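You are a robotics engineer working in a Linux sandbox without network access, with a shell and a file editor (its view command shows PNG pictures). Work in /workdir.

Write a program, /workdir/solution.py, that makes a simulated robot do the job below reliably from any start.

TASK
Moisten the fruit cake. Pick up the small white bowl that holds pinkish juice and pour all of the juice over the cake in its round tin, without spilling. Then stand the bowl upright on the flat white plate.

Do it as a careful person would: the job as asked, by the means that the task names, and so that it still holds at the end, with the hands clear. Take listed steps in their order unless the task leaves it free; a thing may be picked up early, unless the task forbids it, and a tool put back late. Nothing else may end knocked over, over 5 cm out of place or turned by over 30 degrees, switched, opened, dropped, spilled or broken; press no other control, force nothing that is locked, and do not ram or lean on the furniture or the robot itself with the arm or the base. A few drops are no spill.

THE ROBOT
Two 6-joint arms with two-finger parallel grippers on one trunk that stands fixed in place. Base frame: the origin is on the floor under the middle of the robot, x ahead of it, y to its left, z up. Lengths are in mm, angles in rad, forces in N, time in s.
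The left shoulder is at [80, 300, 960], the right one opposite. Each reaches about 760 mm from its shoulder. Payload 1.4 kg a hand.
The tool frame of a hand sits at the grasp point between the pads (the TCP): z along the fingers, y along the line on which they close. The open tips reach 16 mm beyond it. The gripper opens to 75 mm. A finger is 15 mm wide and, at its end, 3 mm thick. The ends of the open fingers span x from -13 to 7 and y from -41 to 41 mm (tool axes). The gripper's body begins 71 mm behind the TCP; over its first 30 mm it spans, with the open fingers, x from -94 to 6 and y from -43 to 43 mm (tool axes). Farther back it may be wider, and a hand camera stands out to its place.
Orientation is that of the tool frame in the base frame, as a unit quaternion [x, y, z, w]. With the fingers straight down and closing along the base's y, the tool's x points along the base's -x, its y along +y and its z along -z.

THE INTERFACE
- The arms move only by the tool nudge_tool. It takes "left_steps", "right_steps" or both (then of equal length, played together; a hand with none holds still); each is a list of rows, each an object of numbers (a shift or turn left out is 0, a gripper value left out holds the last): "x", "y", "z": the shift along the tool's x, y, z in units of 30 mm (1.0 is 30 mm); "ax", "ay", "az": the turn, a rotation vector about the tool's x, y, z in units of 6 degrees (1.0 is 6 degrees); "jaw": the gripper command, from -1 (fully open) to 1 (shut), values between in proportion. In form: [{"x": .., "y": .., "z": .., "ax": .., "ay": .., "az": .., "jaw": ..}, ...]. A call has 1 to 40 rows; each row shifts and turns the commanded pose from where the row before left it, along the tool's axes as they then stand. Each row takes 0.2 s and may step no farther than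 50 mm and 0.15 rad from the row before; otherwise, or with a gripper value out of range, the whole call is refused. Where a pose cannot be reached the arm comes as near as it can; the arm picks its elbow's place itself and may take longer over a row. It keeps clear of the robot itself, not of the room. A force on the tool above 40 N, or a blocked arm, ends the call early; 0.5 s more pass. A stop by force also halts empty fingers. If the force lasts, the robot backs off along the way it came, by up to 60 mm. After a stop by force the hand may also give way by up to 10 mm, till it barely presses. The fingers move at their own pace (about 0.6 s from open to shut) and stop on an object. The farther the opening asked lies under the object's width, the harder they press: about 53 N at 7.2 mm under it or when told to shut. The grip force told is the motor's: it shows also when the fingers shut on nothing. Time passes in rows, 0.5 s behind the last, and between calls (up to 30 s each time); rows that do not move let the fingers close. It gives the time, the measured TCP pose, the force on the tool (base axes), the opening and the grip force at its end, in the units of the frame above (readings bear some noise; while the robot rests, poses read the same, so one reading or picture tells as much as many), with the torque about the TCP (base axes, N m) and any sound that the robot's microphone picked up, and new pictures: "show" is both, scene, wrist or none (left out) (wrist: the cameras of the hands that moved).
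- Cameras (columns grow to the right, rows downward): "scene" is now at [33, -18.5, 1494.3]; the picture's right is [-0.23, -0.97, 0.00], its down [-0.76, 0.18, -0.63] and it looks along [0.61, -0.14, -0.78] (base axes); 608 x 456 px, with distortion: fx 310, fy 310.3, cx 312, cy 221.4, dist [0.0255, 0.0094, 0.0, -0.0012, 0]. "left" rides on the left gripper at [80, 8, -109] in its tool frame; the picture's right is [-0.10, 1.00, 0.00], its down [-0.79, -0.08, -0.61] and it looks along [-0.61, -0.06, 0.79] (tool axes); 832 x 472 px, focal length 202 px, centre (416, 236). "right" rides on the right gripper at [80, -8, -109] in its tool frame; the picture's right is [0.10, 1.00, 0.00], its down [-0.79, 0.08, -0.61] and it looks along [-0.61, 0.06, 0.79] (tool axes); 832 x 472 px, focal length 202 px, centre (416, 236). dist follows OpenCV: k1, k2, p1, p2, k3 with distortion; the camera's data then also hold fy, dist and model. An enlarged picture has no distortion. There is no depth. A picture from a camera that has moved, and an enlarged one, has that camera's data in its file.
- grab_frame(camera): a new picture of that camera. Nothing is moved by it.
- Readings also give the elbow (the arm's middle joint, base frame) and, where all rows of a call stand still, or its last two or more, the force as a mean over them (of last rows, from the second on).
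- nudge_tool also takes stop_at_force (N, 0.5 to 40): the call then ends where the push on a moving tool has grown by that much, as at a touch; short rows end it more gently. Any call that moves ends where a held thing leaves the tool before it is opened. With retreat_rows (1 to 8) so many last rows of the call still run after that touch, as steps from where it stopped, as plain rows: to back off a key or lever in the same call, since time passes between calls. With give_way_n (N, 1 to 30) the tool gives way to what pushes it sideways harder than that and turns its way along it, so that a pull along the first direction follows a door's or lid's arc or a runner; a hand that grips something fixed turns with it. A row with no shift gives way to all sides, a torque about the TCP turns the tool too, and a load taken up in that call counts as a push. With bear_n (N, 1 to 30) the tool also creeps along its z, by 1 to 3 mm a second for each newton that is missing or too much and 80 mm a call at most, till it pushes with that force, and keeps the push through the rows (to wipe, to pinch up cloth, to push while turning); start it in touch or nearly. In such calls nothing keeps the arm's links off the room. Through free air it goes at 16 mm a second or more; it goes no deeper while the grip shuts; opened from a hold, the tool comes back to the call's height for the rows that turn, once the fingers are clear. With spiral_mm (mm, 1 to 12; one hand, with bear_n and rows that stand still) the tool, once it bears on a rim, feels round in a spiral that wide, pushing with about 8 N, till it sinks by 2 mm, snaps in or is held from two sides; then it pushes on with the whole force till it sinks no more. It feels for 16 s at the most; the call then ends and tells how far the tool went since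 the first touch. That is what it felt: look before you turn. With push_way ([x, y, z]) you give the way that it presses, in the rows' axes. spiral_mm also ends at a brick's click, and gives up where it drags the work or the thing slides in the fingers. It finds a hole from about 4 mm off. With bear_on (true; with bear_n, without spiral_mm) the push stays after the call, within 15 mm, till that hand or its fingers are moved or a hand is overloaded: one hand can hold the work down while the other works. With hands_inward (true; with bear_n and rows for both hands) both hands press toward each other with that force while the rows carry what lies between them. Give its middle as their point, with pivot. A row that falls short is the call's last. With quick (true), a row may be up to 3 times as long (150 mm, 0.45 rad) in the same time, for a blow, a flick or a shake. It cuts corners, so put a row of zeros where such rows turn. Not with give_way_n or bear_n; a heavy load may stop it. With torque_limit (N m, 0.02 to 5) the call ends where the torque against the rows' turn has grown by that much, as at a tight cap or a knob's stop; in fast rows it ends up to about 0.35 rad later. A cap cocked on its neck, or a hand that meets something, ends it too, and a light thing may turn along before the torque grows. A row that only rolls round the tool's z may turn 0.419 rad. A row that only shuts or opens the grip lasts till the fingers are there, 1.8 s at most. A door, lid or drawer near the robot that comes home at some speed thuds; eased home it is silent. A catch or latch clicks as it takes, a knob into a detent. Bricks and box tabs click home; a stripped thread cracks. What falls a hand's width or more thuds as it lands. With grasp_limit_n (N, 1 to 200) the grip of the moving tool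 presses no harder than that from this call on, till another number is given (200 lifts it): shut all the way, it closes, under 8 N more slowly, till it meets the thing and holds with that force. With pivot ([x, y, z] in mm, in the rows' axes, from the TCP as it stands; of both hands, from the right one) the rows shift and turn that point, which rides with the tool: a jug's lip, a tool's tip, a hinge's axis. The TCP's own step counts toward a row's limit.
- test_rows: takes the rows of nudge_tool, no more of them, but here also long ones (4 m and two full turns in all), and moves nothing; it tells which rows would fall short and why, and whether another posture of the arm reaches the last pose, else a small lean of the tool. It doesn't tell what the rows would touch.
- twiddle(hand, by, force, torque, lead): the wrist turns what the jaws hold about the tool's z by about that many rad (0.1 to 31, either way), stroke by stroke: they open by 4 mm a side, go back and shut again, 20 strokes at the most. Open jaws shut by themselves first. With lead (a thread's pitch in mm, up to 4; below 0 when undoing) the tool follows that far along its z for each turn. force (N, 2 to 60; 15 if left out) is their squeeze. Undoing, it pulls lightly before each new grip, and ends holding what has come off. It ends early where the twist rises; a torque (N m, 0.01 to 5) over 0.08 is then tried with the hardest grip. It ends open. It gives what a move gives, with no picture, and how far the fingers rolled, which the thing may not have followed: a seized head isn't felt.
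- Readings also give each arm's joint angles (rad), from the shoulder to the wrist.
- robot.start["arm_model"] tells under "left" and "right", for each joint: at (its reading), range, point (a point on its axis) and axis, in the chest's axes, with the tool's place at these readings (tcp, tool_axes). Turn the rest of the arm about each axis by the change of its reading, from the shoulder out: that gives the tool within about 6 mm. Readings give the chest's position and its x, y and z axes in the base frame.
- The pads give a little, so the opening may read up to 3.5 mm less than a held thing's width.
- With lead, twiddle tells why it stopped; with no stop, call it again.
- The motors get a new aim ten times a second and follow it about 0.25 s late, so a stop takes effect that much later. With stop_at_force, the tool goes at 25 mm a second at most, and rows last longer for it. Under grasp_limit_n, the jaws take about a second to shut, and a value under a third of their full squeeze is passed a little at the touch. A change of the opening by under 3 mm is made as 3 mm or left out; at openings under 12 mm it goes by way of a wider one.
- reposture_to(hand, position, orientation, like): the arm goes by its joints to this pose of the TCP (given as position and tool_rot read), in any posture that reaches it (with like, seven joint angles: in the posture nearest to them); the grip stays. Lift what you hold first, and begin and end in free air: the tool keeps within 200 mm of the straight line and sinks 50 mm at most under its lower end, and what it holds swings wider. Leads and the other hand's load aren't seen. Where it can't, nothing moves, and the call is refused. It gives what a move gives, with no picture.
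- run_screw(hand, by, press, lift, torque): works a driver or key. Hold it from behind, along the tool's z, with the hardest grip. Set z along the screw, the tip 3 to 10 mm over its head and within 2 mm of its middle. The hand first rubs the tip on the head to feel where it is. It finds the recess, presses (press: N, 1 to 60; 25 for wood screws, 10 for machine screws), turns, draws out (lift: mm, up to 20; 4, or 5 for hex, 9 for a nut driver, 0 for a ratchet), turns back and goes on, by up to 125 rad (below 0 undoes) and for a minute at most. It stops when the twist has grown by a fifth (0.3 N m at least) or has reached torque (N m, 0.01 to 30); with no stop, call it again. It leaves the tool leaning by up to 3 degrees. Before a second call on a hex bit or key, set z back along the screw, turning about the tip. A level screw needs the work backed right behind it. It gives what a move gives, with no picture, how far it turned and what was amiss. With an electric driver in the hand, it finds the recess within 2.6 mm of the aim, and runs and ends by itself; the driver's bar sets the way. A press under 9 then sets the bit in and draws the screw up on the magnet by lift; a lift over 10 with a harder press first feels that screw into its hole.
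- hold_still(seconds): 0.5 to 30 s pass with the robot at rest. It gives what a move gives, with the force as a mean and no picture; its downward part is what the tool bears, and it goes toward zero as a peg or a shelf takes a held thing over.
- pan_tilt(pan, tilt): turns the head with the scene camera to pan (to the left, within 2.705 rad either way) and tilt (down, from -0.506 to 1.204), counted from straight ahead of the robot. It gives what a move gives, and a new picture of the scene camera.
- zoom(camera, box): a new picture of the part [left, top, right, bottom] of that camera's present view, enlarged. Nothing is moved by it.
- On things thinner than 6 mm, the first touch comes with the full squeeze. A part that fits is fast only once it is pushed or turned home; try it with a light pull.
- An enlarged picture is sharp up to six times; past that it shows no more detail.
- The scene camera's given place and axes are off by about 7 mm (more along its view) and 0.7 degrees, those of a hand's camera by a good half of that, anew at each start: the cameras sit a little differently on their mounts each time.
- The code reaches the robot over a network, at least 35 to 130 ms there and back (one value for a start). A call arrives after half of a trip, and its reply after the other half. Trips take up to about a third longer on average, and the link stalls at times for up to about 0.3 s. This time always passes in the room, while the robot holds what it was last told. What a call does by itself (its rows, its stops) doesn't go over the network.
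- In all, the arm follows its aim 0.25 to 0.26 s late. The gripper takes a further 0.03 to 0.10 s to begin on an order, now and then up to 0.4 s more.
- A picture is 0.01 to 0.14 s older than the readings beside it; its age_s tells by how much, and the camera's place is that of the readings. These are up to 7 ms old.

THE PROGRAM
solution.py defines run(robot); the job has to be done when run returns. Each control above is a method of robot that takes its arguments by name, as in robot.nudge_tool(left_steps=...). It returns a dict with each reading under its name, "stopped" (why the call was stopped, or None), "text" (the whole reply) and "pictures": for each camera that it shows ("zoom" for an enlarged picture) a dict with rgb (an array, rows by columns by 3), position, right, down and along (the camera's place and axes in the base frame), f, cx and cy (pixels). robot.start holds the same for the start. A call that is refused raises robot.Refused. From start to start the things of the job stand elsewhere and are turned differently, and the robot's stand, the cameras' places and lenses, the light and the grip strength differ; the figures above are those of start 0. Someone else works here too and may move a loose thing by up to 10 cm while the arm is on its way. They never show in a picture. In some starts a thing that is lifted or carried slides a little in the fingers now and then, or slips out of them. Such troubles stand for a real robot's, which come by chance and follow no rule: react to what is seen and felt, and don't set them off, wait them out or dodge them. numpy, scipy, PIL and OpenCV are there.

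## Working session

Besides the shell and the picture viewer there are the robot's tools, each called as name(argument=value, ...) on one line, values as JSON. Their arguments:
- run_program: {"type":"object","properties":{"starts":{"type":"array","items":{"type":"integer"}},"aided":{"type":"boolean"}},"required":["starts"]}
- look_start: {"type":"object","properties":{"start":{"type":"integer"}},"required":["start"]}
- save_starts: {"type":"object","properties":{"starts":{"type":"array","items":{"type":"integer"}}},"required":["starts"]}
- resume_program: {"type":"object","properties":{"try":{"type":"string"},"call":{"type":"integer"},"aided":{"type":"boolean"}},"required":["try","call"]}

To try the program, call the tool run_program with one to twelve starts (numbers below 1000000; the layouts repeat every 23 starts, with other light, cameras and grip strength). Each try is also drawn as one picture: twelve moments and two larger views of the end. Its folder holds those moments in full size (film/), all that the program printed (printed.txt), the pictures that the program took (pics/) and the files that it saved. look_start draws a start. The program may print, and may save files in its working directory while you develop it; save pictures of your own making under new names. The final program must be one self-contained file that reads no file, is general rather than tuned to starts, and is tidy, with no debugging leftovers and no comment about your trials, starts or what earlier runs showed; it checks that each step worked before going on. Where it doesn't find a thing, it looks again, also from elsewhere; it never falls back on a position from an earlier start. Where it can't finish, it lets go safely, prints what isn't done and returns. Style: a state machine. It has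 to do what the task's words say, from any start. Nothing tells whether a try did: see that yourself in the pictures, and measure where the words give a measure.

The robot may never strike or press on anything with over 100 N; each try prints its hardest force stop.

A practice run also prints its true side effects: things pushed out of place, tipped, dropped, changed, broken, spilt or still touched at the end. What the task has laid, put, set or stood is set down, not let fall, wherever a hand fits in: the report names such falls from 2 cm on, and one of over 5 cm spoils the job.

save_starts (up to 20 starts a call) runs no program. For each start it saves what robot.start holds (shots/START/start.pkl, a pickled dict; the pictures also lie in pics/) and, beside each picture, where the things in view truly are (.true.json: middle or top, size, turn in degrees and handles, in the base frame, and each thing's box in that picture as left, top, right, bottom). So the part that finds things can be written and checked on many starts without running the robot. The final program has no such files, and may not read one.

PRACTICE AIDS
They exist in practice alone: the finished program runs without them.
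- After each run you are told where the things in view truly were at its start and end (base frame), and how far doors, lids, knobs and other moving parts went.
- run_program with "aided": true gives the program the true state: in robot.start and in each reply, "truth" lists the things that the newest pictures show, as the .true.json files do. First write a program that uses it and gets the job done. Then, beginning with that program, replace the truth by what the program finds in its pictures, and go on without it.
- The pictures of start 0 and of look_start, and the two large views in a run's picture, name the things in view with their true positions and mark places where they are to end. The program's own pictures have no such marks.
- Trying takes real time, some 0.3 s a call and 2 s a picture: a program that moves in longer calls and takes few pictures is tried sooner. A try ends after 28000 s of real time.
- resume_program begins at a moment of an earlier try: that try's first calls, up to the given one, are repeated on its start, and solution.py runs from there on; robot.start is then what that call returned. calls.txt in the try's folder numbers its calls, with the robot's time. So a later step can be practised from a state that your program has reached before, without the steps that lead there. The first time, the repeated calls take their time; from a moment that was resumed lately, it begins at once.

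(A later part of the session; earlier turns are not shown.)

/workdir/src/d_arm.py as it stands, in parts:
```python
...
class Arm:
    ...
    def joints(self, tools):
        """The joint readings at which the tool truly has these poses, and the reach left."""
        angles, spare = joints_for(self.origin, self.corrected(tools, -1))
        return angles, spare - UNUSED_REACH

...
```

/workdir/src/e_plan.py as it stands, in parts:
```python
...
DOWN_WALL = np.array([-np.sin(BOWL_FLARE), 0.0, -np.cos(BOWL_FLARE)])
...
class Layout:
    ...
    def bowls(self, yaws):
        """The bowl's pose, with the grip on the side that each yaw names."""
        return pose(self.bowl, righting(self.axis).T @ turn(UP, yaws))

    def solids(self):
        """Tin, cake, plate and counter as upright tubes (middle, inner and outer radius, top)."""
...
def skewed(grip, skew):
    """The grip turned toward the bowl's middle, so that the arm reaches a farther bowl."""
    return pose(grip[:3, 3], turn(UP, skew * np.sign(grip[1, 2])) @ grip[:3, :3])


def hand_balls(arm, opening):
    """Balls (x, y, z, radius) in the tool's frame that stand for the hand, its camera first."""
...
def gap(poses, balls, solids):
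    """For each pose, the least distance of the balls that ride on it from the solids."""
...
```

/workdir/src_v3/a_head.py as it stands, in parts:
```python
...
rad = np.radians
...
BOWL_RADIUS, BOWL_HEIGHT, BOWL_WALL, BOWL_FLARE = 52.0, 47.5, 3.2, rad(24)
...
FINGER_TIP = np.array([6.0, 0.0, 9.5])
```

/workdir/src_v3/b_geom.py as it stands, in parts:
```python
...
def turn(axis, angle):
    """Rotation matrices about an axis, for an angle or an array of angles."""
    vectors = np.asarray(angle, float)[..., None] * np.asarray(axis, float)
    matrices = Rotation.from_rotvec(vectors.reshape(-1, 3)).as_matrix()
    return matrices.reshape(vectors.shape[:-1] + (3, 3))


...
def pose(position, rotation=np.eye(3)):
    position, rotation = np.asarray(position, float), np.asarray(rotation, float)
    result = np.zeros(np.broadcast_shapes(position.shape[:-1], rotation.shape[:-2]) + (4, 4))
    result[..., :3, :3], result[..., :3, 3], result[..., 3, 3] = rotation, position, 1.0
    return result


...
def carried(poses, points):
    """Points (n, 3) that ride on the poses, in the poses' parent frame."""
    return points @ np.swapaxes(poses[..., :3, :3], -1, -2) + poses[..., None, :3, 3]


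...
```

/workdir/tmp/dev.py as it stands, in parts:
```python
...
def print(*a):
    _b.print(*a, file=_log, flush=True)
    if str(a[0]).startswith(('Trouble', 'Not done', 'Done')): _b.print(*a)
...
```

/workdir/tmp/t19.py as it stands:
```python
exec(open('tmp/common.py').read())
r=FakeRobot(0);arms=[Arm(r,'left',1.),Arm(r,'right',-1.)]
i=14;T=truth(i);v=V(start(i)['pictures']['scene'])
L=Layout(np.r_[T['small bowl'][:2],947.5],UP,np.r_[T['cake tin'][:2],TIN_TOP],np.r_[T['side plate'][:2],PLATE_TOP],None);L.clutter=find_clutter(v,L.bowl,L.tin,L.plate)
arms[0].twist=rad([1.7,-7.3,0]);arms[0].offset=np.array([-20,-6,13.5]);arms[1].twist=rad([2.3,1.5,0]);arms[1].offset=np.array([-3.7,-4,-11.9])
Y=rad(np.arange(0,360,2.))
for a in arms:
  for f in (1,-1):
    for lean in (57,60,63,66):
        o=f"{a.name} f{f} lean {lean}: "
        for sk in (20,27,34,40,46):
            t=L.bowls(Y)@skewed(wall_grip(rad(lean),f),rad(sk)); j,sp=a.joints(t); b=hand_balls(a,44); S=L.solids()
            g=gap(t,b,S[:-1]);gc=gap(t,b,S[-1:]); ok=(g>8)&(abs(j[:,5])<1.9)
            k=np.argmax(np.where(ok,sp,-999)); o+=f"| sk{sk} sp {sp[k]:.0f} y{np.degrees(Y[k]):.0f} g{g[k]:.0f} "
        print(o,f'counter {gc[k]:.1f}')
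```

```bash
cd /workdir; cat > tmp/t19b.py <<'E'
exec(open('tmp/t19.py').read().split("Y=rad")[0])
Y=rad(np.arange(90,270,2.))
def grip(lean,f,flare,depth):
    D=np.array([-np.sin(flare),0,-np.cos(flare)])
    y=f*np.array([-np.cos(flare),0,np.sin(flare)]);z=np.cos(lean)*D-np.sin(lean)*np.cross(y,D)
    d=depth-FINGER_TIP[2]*np.cos(lean)-FINGER_TIP[0]*np.sin(lean)
    return pose(np.array([52,0,0.])+d*DOWN_WALL,np.c_[np.cross(y,z),y,z])
for a,f in ((arms[0],1),(arms[0],-1),(arms[1],-1),(arms[1],1)):
  for depth in (17,12):
    print(a.name,f,'depth',depth)
    for r in (0,8,16,24):
        o=f'  roll {r}: '
        for sk in (0,12,20,27,34):
            best=(-99,0,0)
            for lean in np.arange(54,78,1.):
                t=L.bowls(Y)@skewed(grip(rad(lean),f,rad(24+r),depth),rad(sk)); j,sp=a.joints(t); b=hand_balls(a,44); S=L.solids()
                ok=(gap(t,b,S[:-1])>10)&(abs(j[:,5])<1.95)&(gap(t,b,S[-1:])>4)
                s=np.where(ok,sp,-999);k=np.argmax(s)
                if s[k]>best[0]: best=(s[k],lean,np.degrees(Y[k]))
            o+=f"| sk{sk} sp {best[0]:.0f} l{best[1]:.0f} y{best[2]:.0f} "
        print(o)
E
python3 tmp/t19b.py
```

```text
left 1 depth 17
  roll 0: | sk0 sp -29 l63 y216 | sk12 sp -21 l63 y206 | sk20 sp -17 l63 y200 | sk27 sp -13 l63 y194 | sk34 sp -12 l63 y182 
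  roll 8: | sk0 sp -14 l64 y212 | sk12 sp -7 l64 y202 | sk20 sp -2 l64 y196 | sk27 sp 1 l64 y190 | sk34 sp 3 l64 y184 
  roll 16: | sk0 sp 2 l66 y210 | sk12 sp 9 l66 y200 | sk20 sp 14 l66 y194 | sk27 sp 17 l66 y188 | sk34 sp 19 l66 y182 
  roll 24: | sk0 sp 17 l68 y208 | sk12 sp 24 l68 y198 | sk20 sp 28 l68 y192 | sk27 sp 30 l68 y186 | sk34 sp 33 l68 y182 
left 1 depth 12
  roll 0: | sk0 sp -24 l65 y216 | sk12 sp -16 l65 y206 | sk20 sp -11 l65 y200 | sk27 sp -7 l65 y194 | sk34 sp -6 l65 y182 
  roll 8: | sk0 sp -10 l66 y214 | sk12 sp -2 l66 y204 | sk20 sp 3 l66 y196 | sk27 sp 6 l66 y192 | sk34 sp 9 l66 y184 
  roll 16: | sk0 sp 6 l68 y212 | sk12 sp 13 l68 y202 | sk20 sp 18 l68 y194 | sk27 sp 21 l68 y190 | sk34 sp 24 l68 y184 
  roll 24: | sk0 sp 20 l71 y210 | sk12 sp 28 l71 y200 | sk20 sp 32 l71 y194 | sk27 sp 35 l71 y188 | sk34 sp 38 l71 y184 
left -1 depth 17
  roll 0: | sk0 sp -38 l60 y106 | sk12 sp -30 l60 y116 | sk20 sp -26 l60 y122 | sk27 sp -22 l60 y128 | sk34 sp -19 l60 y132 
  roll 8: | sk0 sp -23 l60 y110 | sk12 sp -16 l60 y120 | sk20 sp -12 l60 y126 | sk27 sp -9 l60 y132 | sk34 sp -7 l60 y136 
  roll 16: | sk0 sp -8 l60 y114 | sk12 sp -2 l60 y124 | sk20 sp 2 l60 y130 | sk27 sp 5 l60 y136 | sk34 sp 7 l60 y140 
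  roll 24: | sk0 sp 8 l61 y116 | sk12 sp 14 l61 y126 | sk20 sp 18 l61 y132 | sk27 sp 20 l61 y138 | sk34 sp 22 l61 y142 
left -1 depth 12
  roll 0: | sk0 sp -32 l62 y104 | sk12 sp -24 l62 y114 | sk20 sp -20 l62 y120 | sk27 sp -16 l62 y126 | sk34 sp -13 l62 y132 
  roll 8: | sk0 sp -19 l62 y108 | sk12 sp -11 l62 y118 | sk20 sp -7 l62 y124 | sk27 sp -4 l62 y130 | sk34 sp -1 l62 y136 
  roll 16: | sk0 sp -5 l62 y112 | sk12 sp 2 l62 y122 | sk20 sp 6 l62 y128 | sk27 sp 9 l62 y134 | sk34 sp 12 l62 y140 
  roll 24: | sk0 sp 11 l63 y114 | sk12 sp 18 l63 y124 | sk20 sp 21 l63 y130 | sk27 sp 24 l63 y136 | sk34 sp 26 l63 y142 
right -1 depth 17
  roll 0: | sk0 sp -24 l63 y150 | sk12 sp -16 l63 y160 | sk20 sp -12 l63 y166 | sk27 sp -8 l63 y172 | sk34 sp -5 l63 y178 
  roll 8: | sk0 sp -11 l64 y154 | sk12 sp -3 l64 y164 | sk20 sp 1 l64 y170 | sk27 sp 4 l64 y176 | sk34 sp 7 l64 y180 
  roll 16: | sk0 sp 3 l66 y156 | sk12 sp 10 l66 y166 | sk20 sp 14 l66 y172 | sk27 sp 17 l66 y178 | sk34 sp 20 l66 y180 
  roll 24: | sk0 sp 15 l68 y158 | sk12 sp 22 l68 y168 | sk20 sp 26 l68 y174 | sk27 sp 29 l68 y180 | sk34 sp 30 l68 y180 
right -1 depth 12
  roll 0: | sk0 sp -20 l65 y150 | sk12 sp -12 l65 y160 | sk20 sp -7 l65 y166 | sk27 sp -3 l65 y172 | sk34 sp 0 l65 y176 
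  roll 8: | sk0 sp -7 l66 y152 | sk12 sp 1 l66 y162 | sk20 sp 5 l66 y170 | sk27 sp 9 l66 y174 | sk34 sp 11 l66 y180 
  roll 16: | sk0 sp 6 l68 y154 | sk12 sp 13 l68 y164 | sk20 sp 18 l68 y172 | sk27 sp 21 l68 y176 | sk34 sp 24 l68 y180 
  roll 24: | sk0 sp 17 l71 y156 | sk12 sp 25 l71 y166 | sk20 sp 29 l71 y172 | sk27 sp 32 l71 y178 | sk34 sp 35 l71 y182 
right 1 depth 17
  roll 0: | sk0 sp -30 l60 y260 | sk12 sp -22 l60 y250 | sk20 sp -18 l60 y244 | sk27 sp -15 l60 y238 | sk34 sp -12 l60 y232 
  roll 8: | sk0 sp -17 l60 y256 | sk12 sp -10 l60 y246 | sk20 sp -6 l60 y240 | sk27 sp -3 l60 y234 | sk34 sp -1 l60 y228 
  roll 16: | sk0 sp -3 l60 y252 | sk12 sp 3 l60 y242 | sk20 sp 7 l60 y236 | sk27 sp 9 l60 y230 | sk34 sp 11 l60 y224 
  roll 24: | sk0 sp 10 l61 y250 | sk12 sp 17 l61 y240 | sk20 sp 20 l61 y234 | sk27 sp 23 l61 y228 | sk34 sp 25 l61 y222 
right 1 depth 12
  roll 0: | sk0 sp -25 l62 y260 | sk12 sp -17 l62 y250 | sk20 sp -13 l62 y244 | sk27 sp -9 l62 y238 | sk34 sp -6 l62 y234 
  roll 8: | sk0 sp -13 l62 y256 | sk12 sp -6 l62 y246 | sk20 sp -1 l62 y240 | sk27 sp 2 l62 y234 | sk34 sp 4 l62 y230 
  roll 16: | sk0 sp -0 l62 y252 | sk12 sp 7 l62 y244 | sk20 sp 10 l62 y236 | sk27 sp 13 l62 y232 | sk34 sp 16 l62 y226 
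  roll 24: | sk0 sp 13 l63 y250 | sk12 sp 19 l63 y240 | sk20 sp 23 l63 y234 | sk27 sp 26 l63 y230 | sk34 sp 28 l63 y224 
```

```bash
cd /workdir; cat > tmp/t19c.py <<'E'
exec(open('tmp/t19.py').read().split("Y=rad")[0])
Y=rad(np.arange(90,270,2.))
def grip(lean,f,depth):
    D=DOWN_WALL;flare=BOWL_FLARE
    y=f*np.array([-np.cos(flare),0,np.sin(flare)]);z=np.cos(lean)*D-np.sin(lean)*np.cross(y,D)
    d=depth-FINGER_TIP[2]*np.cos(lean)-FINGER_TIP[0]*np.sin(lean)
    return pose(np.array([52,0,0.])+d*DOWN_WALL,np.c_[np.cross(y,z),y,z])
def tipped(g,r,k):
    foot=np.array([22,0,-47.5]);T=pose(foot,turn([0,1,0],r))@pose(-foot)@g
    T[0,3]=g[0,3]+k*(T[0,3]-g[0,3]);return T
for a,f in ((arms[0],1),(arms[1],-1)):
 for k in (0.3,):
  for depth in (24,17,12):
    print(a.name,f,'depth',depth)
    for r in (0,8,16,24):
        o=f'  roll {r}: '
        for sk in (0,12,20):
            best=(-99,0,0,0,0)
            for lean in np.arange(46,78,1.):
                g=skewed(tipped(grip(rad(lean),f,depth),rad(r),k),rad(sk))
                t=L.bowls(Y)@g; j,sp=a.joints(t); b=hand_balls(a,44); S=L.solids()
                ok=(gap(t,b,S[:-1])>10)&(abs(j[:,5])<1.95)&(gap(t,b,S[-1:])>4)
                s=np.where(ok,sp,-999);kk=np.argmax(s)
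                if s[kk]>best[0]: best=(s[kk],lean,np.degrees(Y[kk]),t[kk,2,3]-900,np.argmin(carried(t[kk],b[:,:3])[:,2]-b[:,3]))
            o+=f"| sk{sk} sp {best[0]:.0f} l{best[1]:.0f} y{best[2]:.0f} h{best[3]:.0f} ball {best[4]} "
        print(o)
E
python3 tmp/t19c.py
```

```text
left 1 depth 24
  roll 0: | sk0 sp -34 l61 y216 h35 ball 1 | sk12 sp -27 l61 y206 h35 ball 1 | sk20 sp -23 l61 y198 h35 ball 1 
  roll 8: | sk0 sp -21 l60 y210 h31 ball 1 | sk12 sp -14 l60 y200 h31 ball 1 | sk20 sp -10 l60 y194 h31 ball 1 
  roll 16: | sk0 sp -5 l60 y206 h27 ball 1 | sk12 sp 2 l60 y196 h27 ball 1 | sk20 sp 6 l60 y190 h27 ball 1 
  roll 24: | sk0 sp -99 l0 y0 h0 ball 0 | sk12 sp -99 l0 y0 h0 ball 0 | sk20 sp -99 l0 y0 h0 ball 0 
left 1 depth 17
  roll 0: | sk0 sp -29 l63 y216 h41 ball 1 | sk12 sp -21 l63 y206 h41 ball 1 | sk20 sp -17 l63 y200 h41 ball 1 
  roll 8: | sk0 sp -14 l63 y212 h37 ball 1 | sk12 sp -7 l63 y202 h37 ball 1 | sk20 sp -2 l63 y196 h37 ball 1 
  roll 16: | sk0 sp -0 l62 y206 h32 ball 1 | sk12 sp 7 l62 y198 h32 ball 1 | sk20 sp 11 l62 y190 h32 ball 1 
  roll 24: | sk0 sp 15 l61 y202 h26 ball 1 | sk12 sp 21 l61 y194 h26 ball 1 | sk20 sp 25 l61 y188 h26 ball 1 
left 1 depth 12
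  roll 0: | sk0 sp -24 l65 y216 h45 ball 1 | sk12 sp -16 l65 y206 h45 ball 1 | sk20 sp -11 l65 y200 h45 ball 1 
  roll 8: | sk0 sp -12 l64 y212 h41 ball 1 | sk12 sp -4 l64 y202 h41 ball 1 | sk20 sp 1 l64 y196 h41 ball 1 
  roll 16: | sk0 sp 4 l64 y208 h36 ball 1 | sk12 sp 11 l64 y198 h36 ball 1 | sk20 sp 16 l64 y192 h36 ball 1 
  roll 24: | sk0 sp 18 l63 y204 h30 ball 1 | sk12 sp 25 l63 y194 h30 ball 1 | sk20 sp 29 l63 y188 h30 ball 1 
right -1 depth 24
  roll 0: | sk0 sp -29 l61 y150 h35 ball 1 | sk12 sp -21 l61 y160 h35 ball 1 | sk20 sp -17 l61 y166 h35 ball 1 
  roll 8: | sk0 sp -17 l60 y156 h31 ball 1 | sk12 sp -10 l60 y166 h31 ball 1 | sk20 sp -6 l60 y172 h31 ball 1 
  roll 16: | sk0 sp -2 l60 y160 h27 ball 1 | sk12 sp 5 l60 y170 h27 ball 1 | sk20 sp 9 l60 y176 h27 ball 1 
  roll 24: | sk0 sp -99 l0 y0 h0 ball 0 | sk12 sp -99 l0 y0 h0 ball 0 | sk20 sp -99 l0 y0 h0 ball 0 
right -1 depth 17
  roll 0: | sk0 sp -24 l63 y150 h41 ball 1 | sk12 sp -16 l63 y160 h41 ball 1 | sk20 sp -12 l63 y166 h41 ball 1 
  roll 8: | sk0 sp -11 l63 y154 h37 ball 1 | sk12 sp -3 l63 y164 h37 ball 1 | sk20 sp 1 l63 y170 h37 ball 1 
  roll 16: | sk0 sp 2 l62 y160 h32 ball 1 | sk12 sp 9 l62 y168 h32 ball 1 | sk20 sp 13 l62 y176 h32 ball 1 
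  roll 24: | sk0 sp 15 l61 y164 h26 ball 1 | sk12 sp 22 l61 y172 h26 ball 1 | sk20 sp 26 l61 y180 h26 ball 1 
right -1 depth 12
  roll 0: | sk0 sp -20 l65 y150 h45 ball 1 | sk12 sp -12 l65 y160 h45 ball 1 | sk20 sp -7 l65 y166 h45 ball 1 
  roll 8: | sk0 sp -9 l64 y154 h41 ball 1 | sk12 sp -1 l64 y164 h41 ball 1 | sk20 sp 4 l64 y170 h41 ball 1 
  roll 16: | sk0 sp 5 l64 y158 h36 ball 1 | sk12 sp 13 l64 y168 h36 ball 1 | sk20 sp 17 l64 y174 h36 ball 1 
  roll 24: | sk0 sp 18 l63 y162 h30 ball 1 | sk12 sp 25 l63 y172 h30 ball 1 | sk20 sp 29 l63 y178 h30 ball 1 
```

```bash
cd /workdir && ls && cat build.sh && wc -l src/* && cat src/a_head.py src/b_geom.py
```

```text
build.sh
old
pics
runs
shots
solution.py
src
src_v1
src_v2
src_v3
start0
tmp
#!/bin/sh
# build.sh [dev]
cd /workdir
cat src/[a-f]_*.py > solution.py
if [ "$1" = dev ]; then cat tmp/dev.py >> solution.py; fi
if [ -n "$2" ]; then cat "$2" >> solution.py; fi
python3 -c "import ast;ast.parse(open('solution.py').read())" && wc -l solution.py
   43 src/a_head.py
  112 src/b_geom.py
  338 src/c_see.py
  174 src/d_arm.py
  312 src/e_plan.py
  375 src/f_job.py
 1354 total
"""Pour the juice of the small bowl over the fruit cake, then stand the bowl on the plate.

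The bowl is wider than the jaws, so it is pinched by its wall. A planner picks the hand, the
grip and the turn of the bowl from the arms' kinematics. Where no single grip serves from the
bowl over the cake to the plate, the bowl is stood on a bare spot of the counter and taken anew.
The head's camera finds the things; the hand's camera finds each again before it is acted on.
Lengths are in mm, angles in rad, poses are 4 x 4 matrices in the base frame.
"""
from collections import Counter
from contextlib import closing
from copy import copy
from dataclasses import dataclass, replace
from itertools import product

import cv2
import numpy as np
from numpy.linalg import inv, norm
from scipy.optimize import least_squares
from scipy.spatial import cKDTree
from scipy.spatial.transform import Rotation

rad = np.radians
UP = np.array([0.0, 0.0, 1.0])
LEVEL = np.array([1.0, 1.0, 0.0])

# The things. A bowl's frame sits in the middle of its rim, with the grip on its +x side.
COUNTER = 900.0
BOWL_RADIUS, BOWL_HEIGHT, BOWL_WALL, BOWL_FLARE = 52.0, 47.5, 3.2, rad(24)
BOWL_OUTLINE = ((53.0, 1.2), (53.4, -1.0), (51.4, -7.0), (49.0, -14.0), (46.0, -21.0),
                (42.0, -28.0), (37.0, -34.0), (31.0, -39.5), (22.0, -47.5))
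TIN_RADIUS, TIN_TOP = 121.0, COUNTER + 75.0
CAKE_RADIUS, CAKE_TOP = 111.0, COUNTER + 48.0
PLATE_RADIUS, PLATE_TOP = 99.5, COUNTER + 20.0
WELL_RADIUS, WELL_TOP = 58.0, COUNTER + 6.0

# The arms. Joint angles are counted alike for both arms, as for the right one.
SHOULDER = np.array([60.0, 300.0, 960.0])
SHOULDER_OFFSET, UPPER_ARM, FOREARM, FOREARM_BEND, WRIST = 20.0, 264.0, 252.24, 0.2402, 74.0
WRIST_TO_TCP = np.array([44.0, 0.0, 166.3])
JOINT_LOW = np.array([-2.5, -1.535, 0.035, -1.535, -1.535, -2.059])
JOINT_HIGH = np.array([2.5, 2.059, 3.054, 1.535, 1.535, 2.059])
FULL_OPENING = 75.0
FINGER_TIP = np.array([6.0, 0.0, 9.5])


# ---------------------------------------------------------------- poses and kinematics

def unit(vector):
    return vector / norm(vector, axis=-1, keepdims=True)


def apart(one, other):
    """The distance of points as seen from above."""
    return norm((one - other)[..., :2], axis=-1)


def turn(axis, angle):
    """Rotation matrices about an axis, for an angle or an array of angles."""
    vectors = np.asarray(angle, float)[..., None] * np.asarray(axis, float)
    matrices = Rotation.from_rotvec(vectors.reshape(-1, 3)).as_matrix()
    return matrices.reshape(vectors.shape[:-1] + (3, 3))


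def rotation_vector(poses):
    return Rotation.from_matrix(poses[..., :3, :3]).as_rotvec()


def pose(position, rotation=np.eye(3)):
    position, rotation = np.asarray(position, float), np.asarray(rotation, float)
    result = np.zeros(np.broadcast_shapes(position.shape[:-1], rotation.shape[:-2]) + (4, 4))
    result[..., :3, :3], result[..., :3, 3], result[..., 3, 3] = rotation, position, 1.0
    return result


def shifted(poses, shift):
    return pose(poses[..., :3, 3] + shift, poses[..., :3, :3])


def carried(poses, points):
    """Points (n, 3) that ride on the poses, in the poses' parent frame."""
    return points @ np.swapaxes(poses[..., :3, :3], -1, -2) + poses[..., None, :3, 3]


def righting(normal):
    """The smallest rotation that turns a direction upright."""
    axis = np.cross(normal, UP)
    size = norm(axis)
    return turn(axis / size, np.arctan2(size, normal[2])) if size > 1e-9 else np.eye(3)


def tilt_of(normal):
    return np.arccos(np.clip(normal[2], -1.0, 1.0))


def circle(radius, count):
    angles = np.arange(count) * 2 * np.pi / count
    return radius * np.c_[np.cos(angles), np.sin(angles), np.zeros(count)]


def disc(radius, step):
    """A level grid of points within a radius of the origin."""
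    ticks = np.arange(-(radius // step), radius // step + 1) * step
    points = np.stack(np.meshgrid(ticks, ticks, [0.0]), -1).reshape(-1, 3)
    return points[norm(points, axis=1) <= radius]


def interpolate(marks, known_marks, rows):
    return np.stack([np.interp(marks, known_marks, column) for column in rows.T], -1)


def joints_for(origin, tools):
    """Joint angles of the arm at `origin` for tool poses, and how much farther it could reach."""
    wrist = tools[..., :3, 3] - tools[..., :3, :3] @ WRIST_TO_TCP - origin
    swing = np.arctan2(wrist[..., 1], wrist[..., 0])
    cos, sin = np.cos(swing), np.sin(swing)

    def in_arm_plane(v):
        return cos * v[..., 0] + sin * v[..., 1], cos * v[..., 1] - sin * v[..., 0], v[..., 2]

    zx, zy, zz = in_arm_plane(tools[..., :3, 2])
    yx, yy, yz = in_arm_plane(tools[..., :3, 1])
    aside, pitch = np.arcsin(np.clip(zy, -1, 1)), np.arctan2(-zz, zx)
    ahead = np.hypot(wrist[..., 0], wrist[..., 1]) - SHOULDER_OFFSET - WRIST * np.cos(pitch)
    above = wrist[..., 2] + WRIST * np.sin(pitch)
    span = np.hypot(ahead, above)
    bend = np.arccos(np.clip((span**2 - UPPER_ARM**2 - FOREARM**2) / (2 * UPPER_ARM * FOREARM),
                             -1, 1))
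    shoulder = np.arctan2(ahead, above) - np.arctan2(FOREARM * np.sin(bend),
                                                     UPPER_ARM + FOREARM * np.cos(bend))
    elbow = bend + FOREARM_BEND
    flex = pitch - shoulder - elbow + np.pi / 2
    roll = np.arctan2(yx * np.sin(pitch) + yz * np.cos(pitch),
                      (yz * np.sin(pitch) - yx * np.cos(pitch)) * zy + yy * np.cos(aside))
    return np.stack([swing, shoulder, elbow, flex, aside, roll], -1), UPPER_ARM + FOREARM - span


def arm_points(origin, joints):
    """The places of the elbow and of the first wrist joint."""
    swing, shoulder, elbow = np.moveaxis(joints[..., :3], -1, 0)
    ahead = np.stack([np.cos(swing), np.sin(swing), np.zeros_like(swing)], -1)

    def link(length, angle):
        return length * (np.sin(angle)[..., None] * ahead + np.cos(angle)[..., None] * UP)

    middle = origin + SHOULDER_OFFSET * ahead + link(UPPER_ARM, shoulder)
    return middle, middle + link(FOREARM, shoulder + elbow - FOREARM_BEND)


def tool_for(origin, joints):
    """Tool poses for joint angles."""
    swing, shoulder, elbow, flex, aside, roll = np.moveaxis(joints, -1, 0)
    wrist = turn(UP, swing) @ turn([0, 1, 0], shoulder + elbow + flex - np.pi / 2)
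    rotation = wrist @ turn(UP, aside) @ turn([1, 0, 0], roll) @ turn([0, 1, 0], np.pi / 2)
    return pose(arm_points(origin, joints)[1] + WRIST * wrist[..., 0] + rotation @ WRIST_TO_TCP,
                rotation)
```

```bash
cd /workdir && cat src/e_plan.py
```

```text
# ---------------------------------------------------------------- planning

GRIP_OPENING = 44.0
GRIP_LEANS = rad([30, 40, 46, 50, 54, 57, 60, 63, 66])
GRIP_SKEWS, ROLL_PER_SKEW = rad([0, 12, 20, 27, 34, 40]), 0.65
DOWN_WALL = np.array([-np.sin(BOWL_FLARE), 0.0, -np.cos(BOWL_FLARE)])
POUR_TILT = rad(100)
CARRY_HEIGHT = TIN_TOP + BOWL_HEIGHT + 34.0
YAWS = rad(np.arange(0.0, 360.0, 5.0))
BARRED = 100.0
RELAY_COST = 4.0
LANDING_SLIDE = 8.0  # the soft arm pushes the bowl outward as it sets it down
BOWL_BALLS = np.c_[BOWL_POINTS[::4], np.zeros(len(BOWL_POINTS[::4]))]


@dataclass
class Layout:
    """Where the things are: the middles of their rims, the bowl's axis, points of other things."""
    bowl: np.ndarray
    axis: np.ndarray
    tin: np.ndarray
    plate: np.ndarray
    clutter: np.ndarray

    @property
    def bowl_on_counter(self):
        return tilt_of(self.axis) < rad(1) and abs(self.bowl[2] - COUNTER - BOWL_HEIGHT) < 1.0

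    def bowls(self, yaws):
        """The bowl's pose, with the grip on the side that each yaw names."""
        return pose(self.bowl, righting(self.axis).T @ turn(UP, yaws))

    def solids(self):
        """Tin, cake, plate and counter as upright tubes (middle, inner and outer radius, top)."""
        return [(self.tin, CAKE_RADIUS, TIN_RADIUS, TIN_TOP),
                (self.tin, -np.inf, TIN_RADIUS, CAKE_TOP),
                (self.plate, PLATE_RADIUS - 15.0, PLATE_RADIUS, PLATE_TOP),
                (self.plate, -np.inf, PLATE_RADIUS, PLATE_TOP - 6.0),
                (self.plate, -np.inf, np.inf, COUNTER)]


@dataclass
class Plan:
    """How the bowl is taken, and whether it is emptied in that grip."""
    arm: Arm
    finger: int
    lean: float
    skew: float
    yaw: float
    cost: float
    pours: bool = False

    @property
    def grip(self):
        """The tool in the bowl's frame once shut. Askew fingers roll the bowl toward them."""
        return pose(wall_grip(self.lean, self.finger)[:3, 3],
                    wall_grip(self.lean - ROLL_PER_SKEW * self.skew, self.finger)[:3, :3])

    @property
    def opening(self):
        return GRIP_OPENING + 25.0 * self.skew

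    def slid(self, share):
        """The grip once the bowl has slid this share of the way out of it, drooping as it goes."""
        return pose(self.grip[:3, 3] - share * (tip_depth(self.lean) - 2.0) * DOWN_WALL,
                    turn([0, 1, 0], share * rad(6)) @ self.grip[:3, :3])

    def tool(self, layout, heights=0.0):
        """The tool at the bowl's wall, or at heights above it on its way there."""
        grip = skewed(wall_grip(self.lean, self.finger), self.skew)
        return layout.bowls(self.yaw) @ drawn_back(grip, heights, 0.45 * np.asarray(heights))

    def overlook(self, layout, height):
        """A tool pose from which the hand's camera sees the bowl's whole rim from above."""
        tool = replace(self, lean=rad(38)).tool(layout, height)
        return reachable_near(self.arm, drawn_back(tool, 0.0, 15.0), layout, self.opening)


def tip_depth(lean):
    """How far down the wall the fingers go. The flattest grips go less far, for the camera's sake."""
    return np.interp(lean, rad([60, 66]), [24.0, 11.5])


def wall_grip(lean, inner_finger):
    """The tool in the bowl's frame: pads flat on the wall, leaning along it, camera below."""
    y = inner_finger * np.array([-np.cos(BOWL_FLARE), 0.0, np.sin(BOWL_FLARE)])
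    z = np.cos(lean) * DOWN_WALL - np.sin(lean) * np.cross(y, DOWN_WALL)
    depth = tip_depth(lean) - FINGER_TIP[2] * np.cos(lean) - FINGER_TIP[0] * np.sin(lean)
    return pose(np.array([BOWL_RADIUS, 0.0, 0.0]) + depth * DOWN_WALL, np.c_[np.cross(y, z), y, z])


def skewed(grip, skew):
    """The grip turned toward the bowl's middle, so that the arm reaches a farther bowl."""
    return pose(grip[:3, 3], turn(UP, skew * np.sign(grip[1, 2])) @ grip[:3, :3])


def hand_balls(arm, opening):
    """Balls (x, y, z, radius) in the tool's frame that stand for the hand, its camera first."""
    half = opening / 2
    balls = [(85, 9 * arm.side, -115, 14), (95, 10 * arm.side, -128, 15),
             (45, 5 * arm.side, -120, 8), (-44, 0, -115, 36), (-44, 0, -166, 42)]
    for y in (-1, 1):
        balls += [(0, y * (half + 2), 4, 2), (0, y * (half + 5), -25, 6),
                  (-2, y * (half + 12), -62, 10), (-86, y * (half + 12), -62, 10),
                  (-8, y * 38, -84, 15), (-80, y * 38, -84, 15)]
    return np.array(balls, float)


def gap(poses, balls, solids):
    """For each pose, the least distance of the balls that ride on it from the solids."""
    points = carried(poses, balls[:, :3])
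    least = np.inf
    for middle, inner, outer, top in solids:
        out = apart(points, middle)
        beside, above = np.maximum(out - outer, inner - out), points[..., 2] - top
        least = np.minimum(least, np.hypot(np.maximum(beside, 0), np.maximum(above, 0))
                           + np.minimum(np.maximum(beside, above), 0))
    return (least - balls[:, 3]).min(-1)


def clutter_distance(points, layout):
    """How far points lie, seen from above, from the nearest other thing."""
    if not len(layout.clutter):
        return np.full(points.shape[:-1], np.inf)
    return cKDTree(layout.clutter[:, :2]).query(points[..., :2])[0]


def shortfall(value, least, ample):
    """A cost that is 0 from `ample` on, 1 at `least` and over BARRED below that."""
    return np.maximum((ample - value) / (ample - least), 0) ** 2 + BARRED * (value < least)


def hand_cost(arm, tools, layout, opening=BOWL_WALL, least=5.0):
    """What speaks against tool poses: little reach or joint travel left, little room."""
    joints, spare = arm.joints(tools)
    margin = np.minimum(joints - JOINT_LOW, JOINT_HIGH - joints) - [0, 0, 0, 0, 0.25, 0]
    balls, solids = hand_balls(arm, opening), layout.solids()
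    return (3 * shortfall(spare, -1.0, 26.0) + shortfall(margin.min(-1), 0.08, 0.35)
            + 2 * shortfall(gap(tools, balls, solids[:-1]), least, least + 15.0)
            + 2 * shortfall(gap(tools, balls, solids[-1:]), least, least + 20.0))


def resting_costs(arm, tools, layout):
    """The cost of taking or leaving the bowl with each of these tool poses."""
    camera = carried(tools, hand_balls(arm, 0.0)[:1, :3])[:, 0]
    grazes = (clutter_distance(camera, layout) < 35.0) & (camera[:, 2] < COUNTER + 42.0)
    askew = arm.joints(tools)[0][:, 4]
    return hand_cost(arm, tools, layout, GRIP_OPENING) + 4.0 * grazes + 0.5 * askew**2


def pour_bowls(point, lip, yaw, swing, tilts):
    """Bowl poses that tip over the rim at the angle `lip`, which stays low above `point`."""
    lip, yaw, swing, tilts = np.broadcast_arrays(lip, yaw, swing, tilts)
    rotation = (turn(UP, yaw + swing * tilts / POUR_TILT + lip) @ turn([0, 1, 0], tilts)
                @ turn(UP, -lip))
    spout = BOWL_RADIUS * np.stack([np.cos(lip), np.sin(lip), np.zeros_like(lip)], -1)
    radii, heights = np.array(BOWL_OUTLINE).T
    lowest = (heights * np.cos(tilts[..., None]) - radii * np.sin(tilts[..., None])).min(-1)
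    position = point - (rotation @ spout[..., None])[..., 0]
    position[..., 2] = CARRY_HEIGHT - BOWL_HEIGHT - lowest
    return pose(position, rotation)


def best_pour(arm, grip, layout):
    """The cheapest way to empty the bowl over the cake: (cost, arguments of pour_bowls)."""
    lip, yaw, swing = (a.ravel() for a in np.meshgrid(
        rad([120, 150, 180, 210, 240]), YAWS[::3], rad([-60, -30, 0, 30, 60])))
    tilts = np.linspace(0, POUR_TILT, 7)
    best = (np.inf, None)
    for offset in (0.0, 16.0, 32.0):
        if (offset / 25.0) ** 2 > best[0]:
            break
        point = layout.tin + offset * arm.toward_shoulder(layout.tin)
        tools = pour_bowls(point, lip[:, None], yaw[:, None], swing[:, None], tilts) @ grip
        costs = (hand_cost(arm, tools, layout, least=20.0).max(-1)
                 + 0.3 * swing**2 + 0.5 * (lip - np.pi) ** 2 + (offset / 25.0) ** 2
                 + 0.2 * (arm.joints(tools)[0][..., 4] ** 2).max(-1))
        k = np.argmin(costs)
        if costs[k] < best[0]:
            best = (costs[k], (point, lip[k], yaw[k], swing[k]))
    return best


def best_standing(arm, grip, rim, layout):
    """The cheapest way to stand the bowl with its rim there: (cost, pose of the bowl)."""
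    bowls = pose(rim, turn(UP, YAWS))
    costs = resting_costs(arm, bowls @ grip, layout)
    return costs.min(), bowls[np.argmin(costs)]


def best_on_plate(arm, grip, layout):
    """The cheapest way to stand the bowl on the plate: (cost, pose of the bowl)."""
    rim = np.r_[layout.plate[:2], WELL_TOP + BOWL_HEIGHT]
    inward = arm.toward_shoulder(rim)
    options = [(offset / 10.0,
                *best_standing(arm, grip, rim + (LANDING_SLIDE + offset) * inward, layout))
               for offset in (0.0, 5.0, 10.0)]
    return min(((extra + cost, bowl) for extra, cost, bowl in options), key=lambda o: o[0])


def relay_spot(layout):
    """A bare spot of the counter, between the things, that both hands reach well."""
    shares = np.array([(a, b, 1 - a - b) for a in np.linspace(0, 1, 31)
                       for b in np.linspace(0, 1 - a, 31)])
    spots = shares @ np.array([layout.bowl, layout.tin, layout.plate])
    spots[:, 2] = COUNTER + BOWL_HEIGHT
    farthest = np.maximum(apart(spots, SHOULDER), apart(spots, SHOULDER * [1, -1, 1]))
    costs = (shortfall(apart(spots, layout.tin) - TIN_RADIUS - BOWL_RADIUS, 25.0, 90.0)
             + shortfall(apart(spots, layout.plate) - PLATE_RADIUS - BOWL_RADIUS, 15.0, 55.0)
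             + shortfall(clutter_distance(spots, layout) - BOWL_RADIUS, 5.0, 40.0)
             + (np.maximum(farthest - 580.0, 0) / 70.0) ** 2)
    return spots[np.argmin(costs)]


def best_plan(arms, layout, poured, former=None):
    """Choose the hand and the grip, and whether that grip also pours. None if nothing serves."""
    spot = relay_spot(layout)
    picks = []
    for arm, finger, lean in product(arms, (1, -1), GRIP_LEANS):
        grip = wall_grip(lean, finger)
        costs = np.array([resting_costs(arm, layout.bowls(YAWS) @ skewed(grip, skew), layout)
                          + 8.0 * skew for skew in GRIP_SKEWS])
        skew, yaw = np.unravel_index(np.argmin(costs), costs.shape)
        cost = costs.min() + (lean - rad(46)) ** 2 + 0.3 * (tip_depth(0.0) - tip_depth(lean))
        if former:
            cost += 3.0 if arm is not former.arm else float(finger != former.finger)
        picks.append(Plan(arm, finger, lean, GRIP_SKEWS[skew], YAWS[yaw], cost))
    best = None
    for pick in sorted(picks, key=lambda plan: plan.cost):
        limit = best.cost if best else BARRED
        if pick.cost >= limit:
            break
        relay = RELAY_COST + best_standing(pick.arm, pick.grip, spot, layout)[0]
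        finish = min(relay, best_on_plate(pick.arm, pick.grip, layout)[0])
        if not poured and pick.cost + finish < limit:
            finish += best_pour(pick.arm, pick.grip, layout)[0]
            pick.pours = finish < relay + 1.0
            finish = min(finish, relay + 1.0)
        pick.cost += finish
        best = pick if pick.cost < limit else best
    return best


def drawn_back(tool, up, back):
    """The tool raised and drawn back against the way that it points, once or step by step."""
    return shifted(tool, np.multiply.outer(up, UP)
                   - np.multiply.outer(back, unit(tool[:3, 2] * LEVEL)))


def reachable_near(arm, tool, layout, opening):
    """The tool pose, shifted sideways as far as the arm asks for it."""
    shifts = disc(72.0, 12.0)
    tools = shifted(tool, shifts)
    return tools[np.argmin(hand_cost(arm, tools, layout, opening) + (shifts**2).sum(1) / 40.0**2)]


def climb(arm, grip, bowl, layout):
    """Bowl poses from `bowl` up to the carrying height, drawing in where the arm or tin asks."""
    sideways = disc(9.0, 3.0)
    path = [bowl]
    while path[-1][2, 3] < CARRY_HEIGHT - 0.5:
        bowls = shifted(path[-1], sideways + UP * min(10.0, CARRY_HEIGHT - path[-1][2, 3]))
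        costs = (hand_cost(arm, bowls @ grip, layout) + 0.01 * (sideways**2).sum(1)
                 + shortfall(gap(bowls, BOWL_BALLS, layout.solids()[:1]), 4.0, 28.0))
        path.append(bowls[np.argmin(costs)])


def sweep(arm, first, last):
    """Poses from one to another, going round the shoulder."""
    ends = np.array([first, last])
    x, y, heights = (ends[:, :3, 3] - arm.origin).T
    angles = np.arctan2(y, x)
    local = turn(UP, -angles) @ ends[:, :3, :3]
    share = np.linspace(0, 1, 25)
    angle, radius, height = interpolate(share, [0, 1], np.c_[angles, np.hypot(x, y), heights]).T
    return pose(arm.origin + np.c_[radius * np.cos(angle), radius * np.sin(angle), height],
                turn(UP, angle) @ turn(rotation_vector(local[1] @ local[0].T), share) @ local[0])


def hidden_share(arm, tools, eye, points):
    """For each tool pose, the share of its points that the arm hides from an eye."""
    elbow, wrist = arm_points(arm.origin, arm.joints(tools)[0])
    links = [elbow + share * (wrist - elbow) for share in np.linspace(0, 1, 7)]
    links.append(carried(tools, np.array([[-105.0, 0.0, -166.0]]))[:, 0])
    balls = hand_balls(arm, BOWL_WALL)
    middles = np.concatenate([np.stack(links, 1), carried(tools, balls[:, :3])], 1) - eye
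    radii = np.r_[np.full(len(links), 62.0), balls[:, 3] + 14.0]
    off = norm(np.cross(middles[:, None], unit(points - eye)[:, :, None]), axis=-1)
    return (off < radii).any(-1).mean(-1)


def best_showing(arm, grip, bowl, layout, eye):
    """A pose near `bowl` in which the eye sees the bowl's bottom past the arm, or None."""
    options = []
    for shift, yaw in product(disc(90.0, 45.0), rad(np.arange(-75, 76, 15))):
        position = bowl[:3, 3] + shift + 12.0 * UP
        sight = unit(eye - position)
        tipped = turn(unit(np.cross(UP, sight)), max(tilt_of(sight) - rad(30), 0.0))
        options.append((pose(position, tipped @ turn(UP, yaw) @ bowl[:3, :3]),
                        (shift @ shift) / 150.0**2 + 0.2 * yaw**2))
    bowls, costs = (np.array(column) for column in zip(*options))
    bottom = np.r_[circle(30.0, 8) - 35.0 * UP, circle(BOWL_RADIUS, 8)]
    costs = (costs + hand_cost(arm, bowls @ grip, layout, least=20.0)
             + 6 * hidden_share(arm, bowls @ grip, eye, carried(bowls, bottom)))
    for k in np.argsort(costs)[:10]:
        way = sweep(arm, bowl, bowls[k]) @ grip
        if costs[k] < 5.0 and hand_cost(arm, way, layout, least=15.0).max() < BARRED:
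            return bowls[k]
    return None
```

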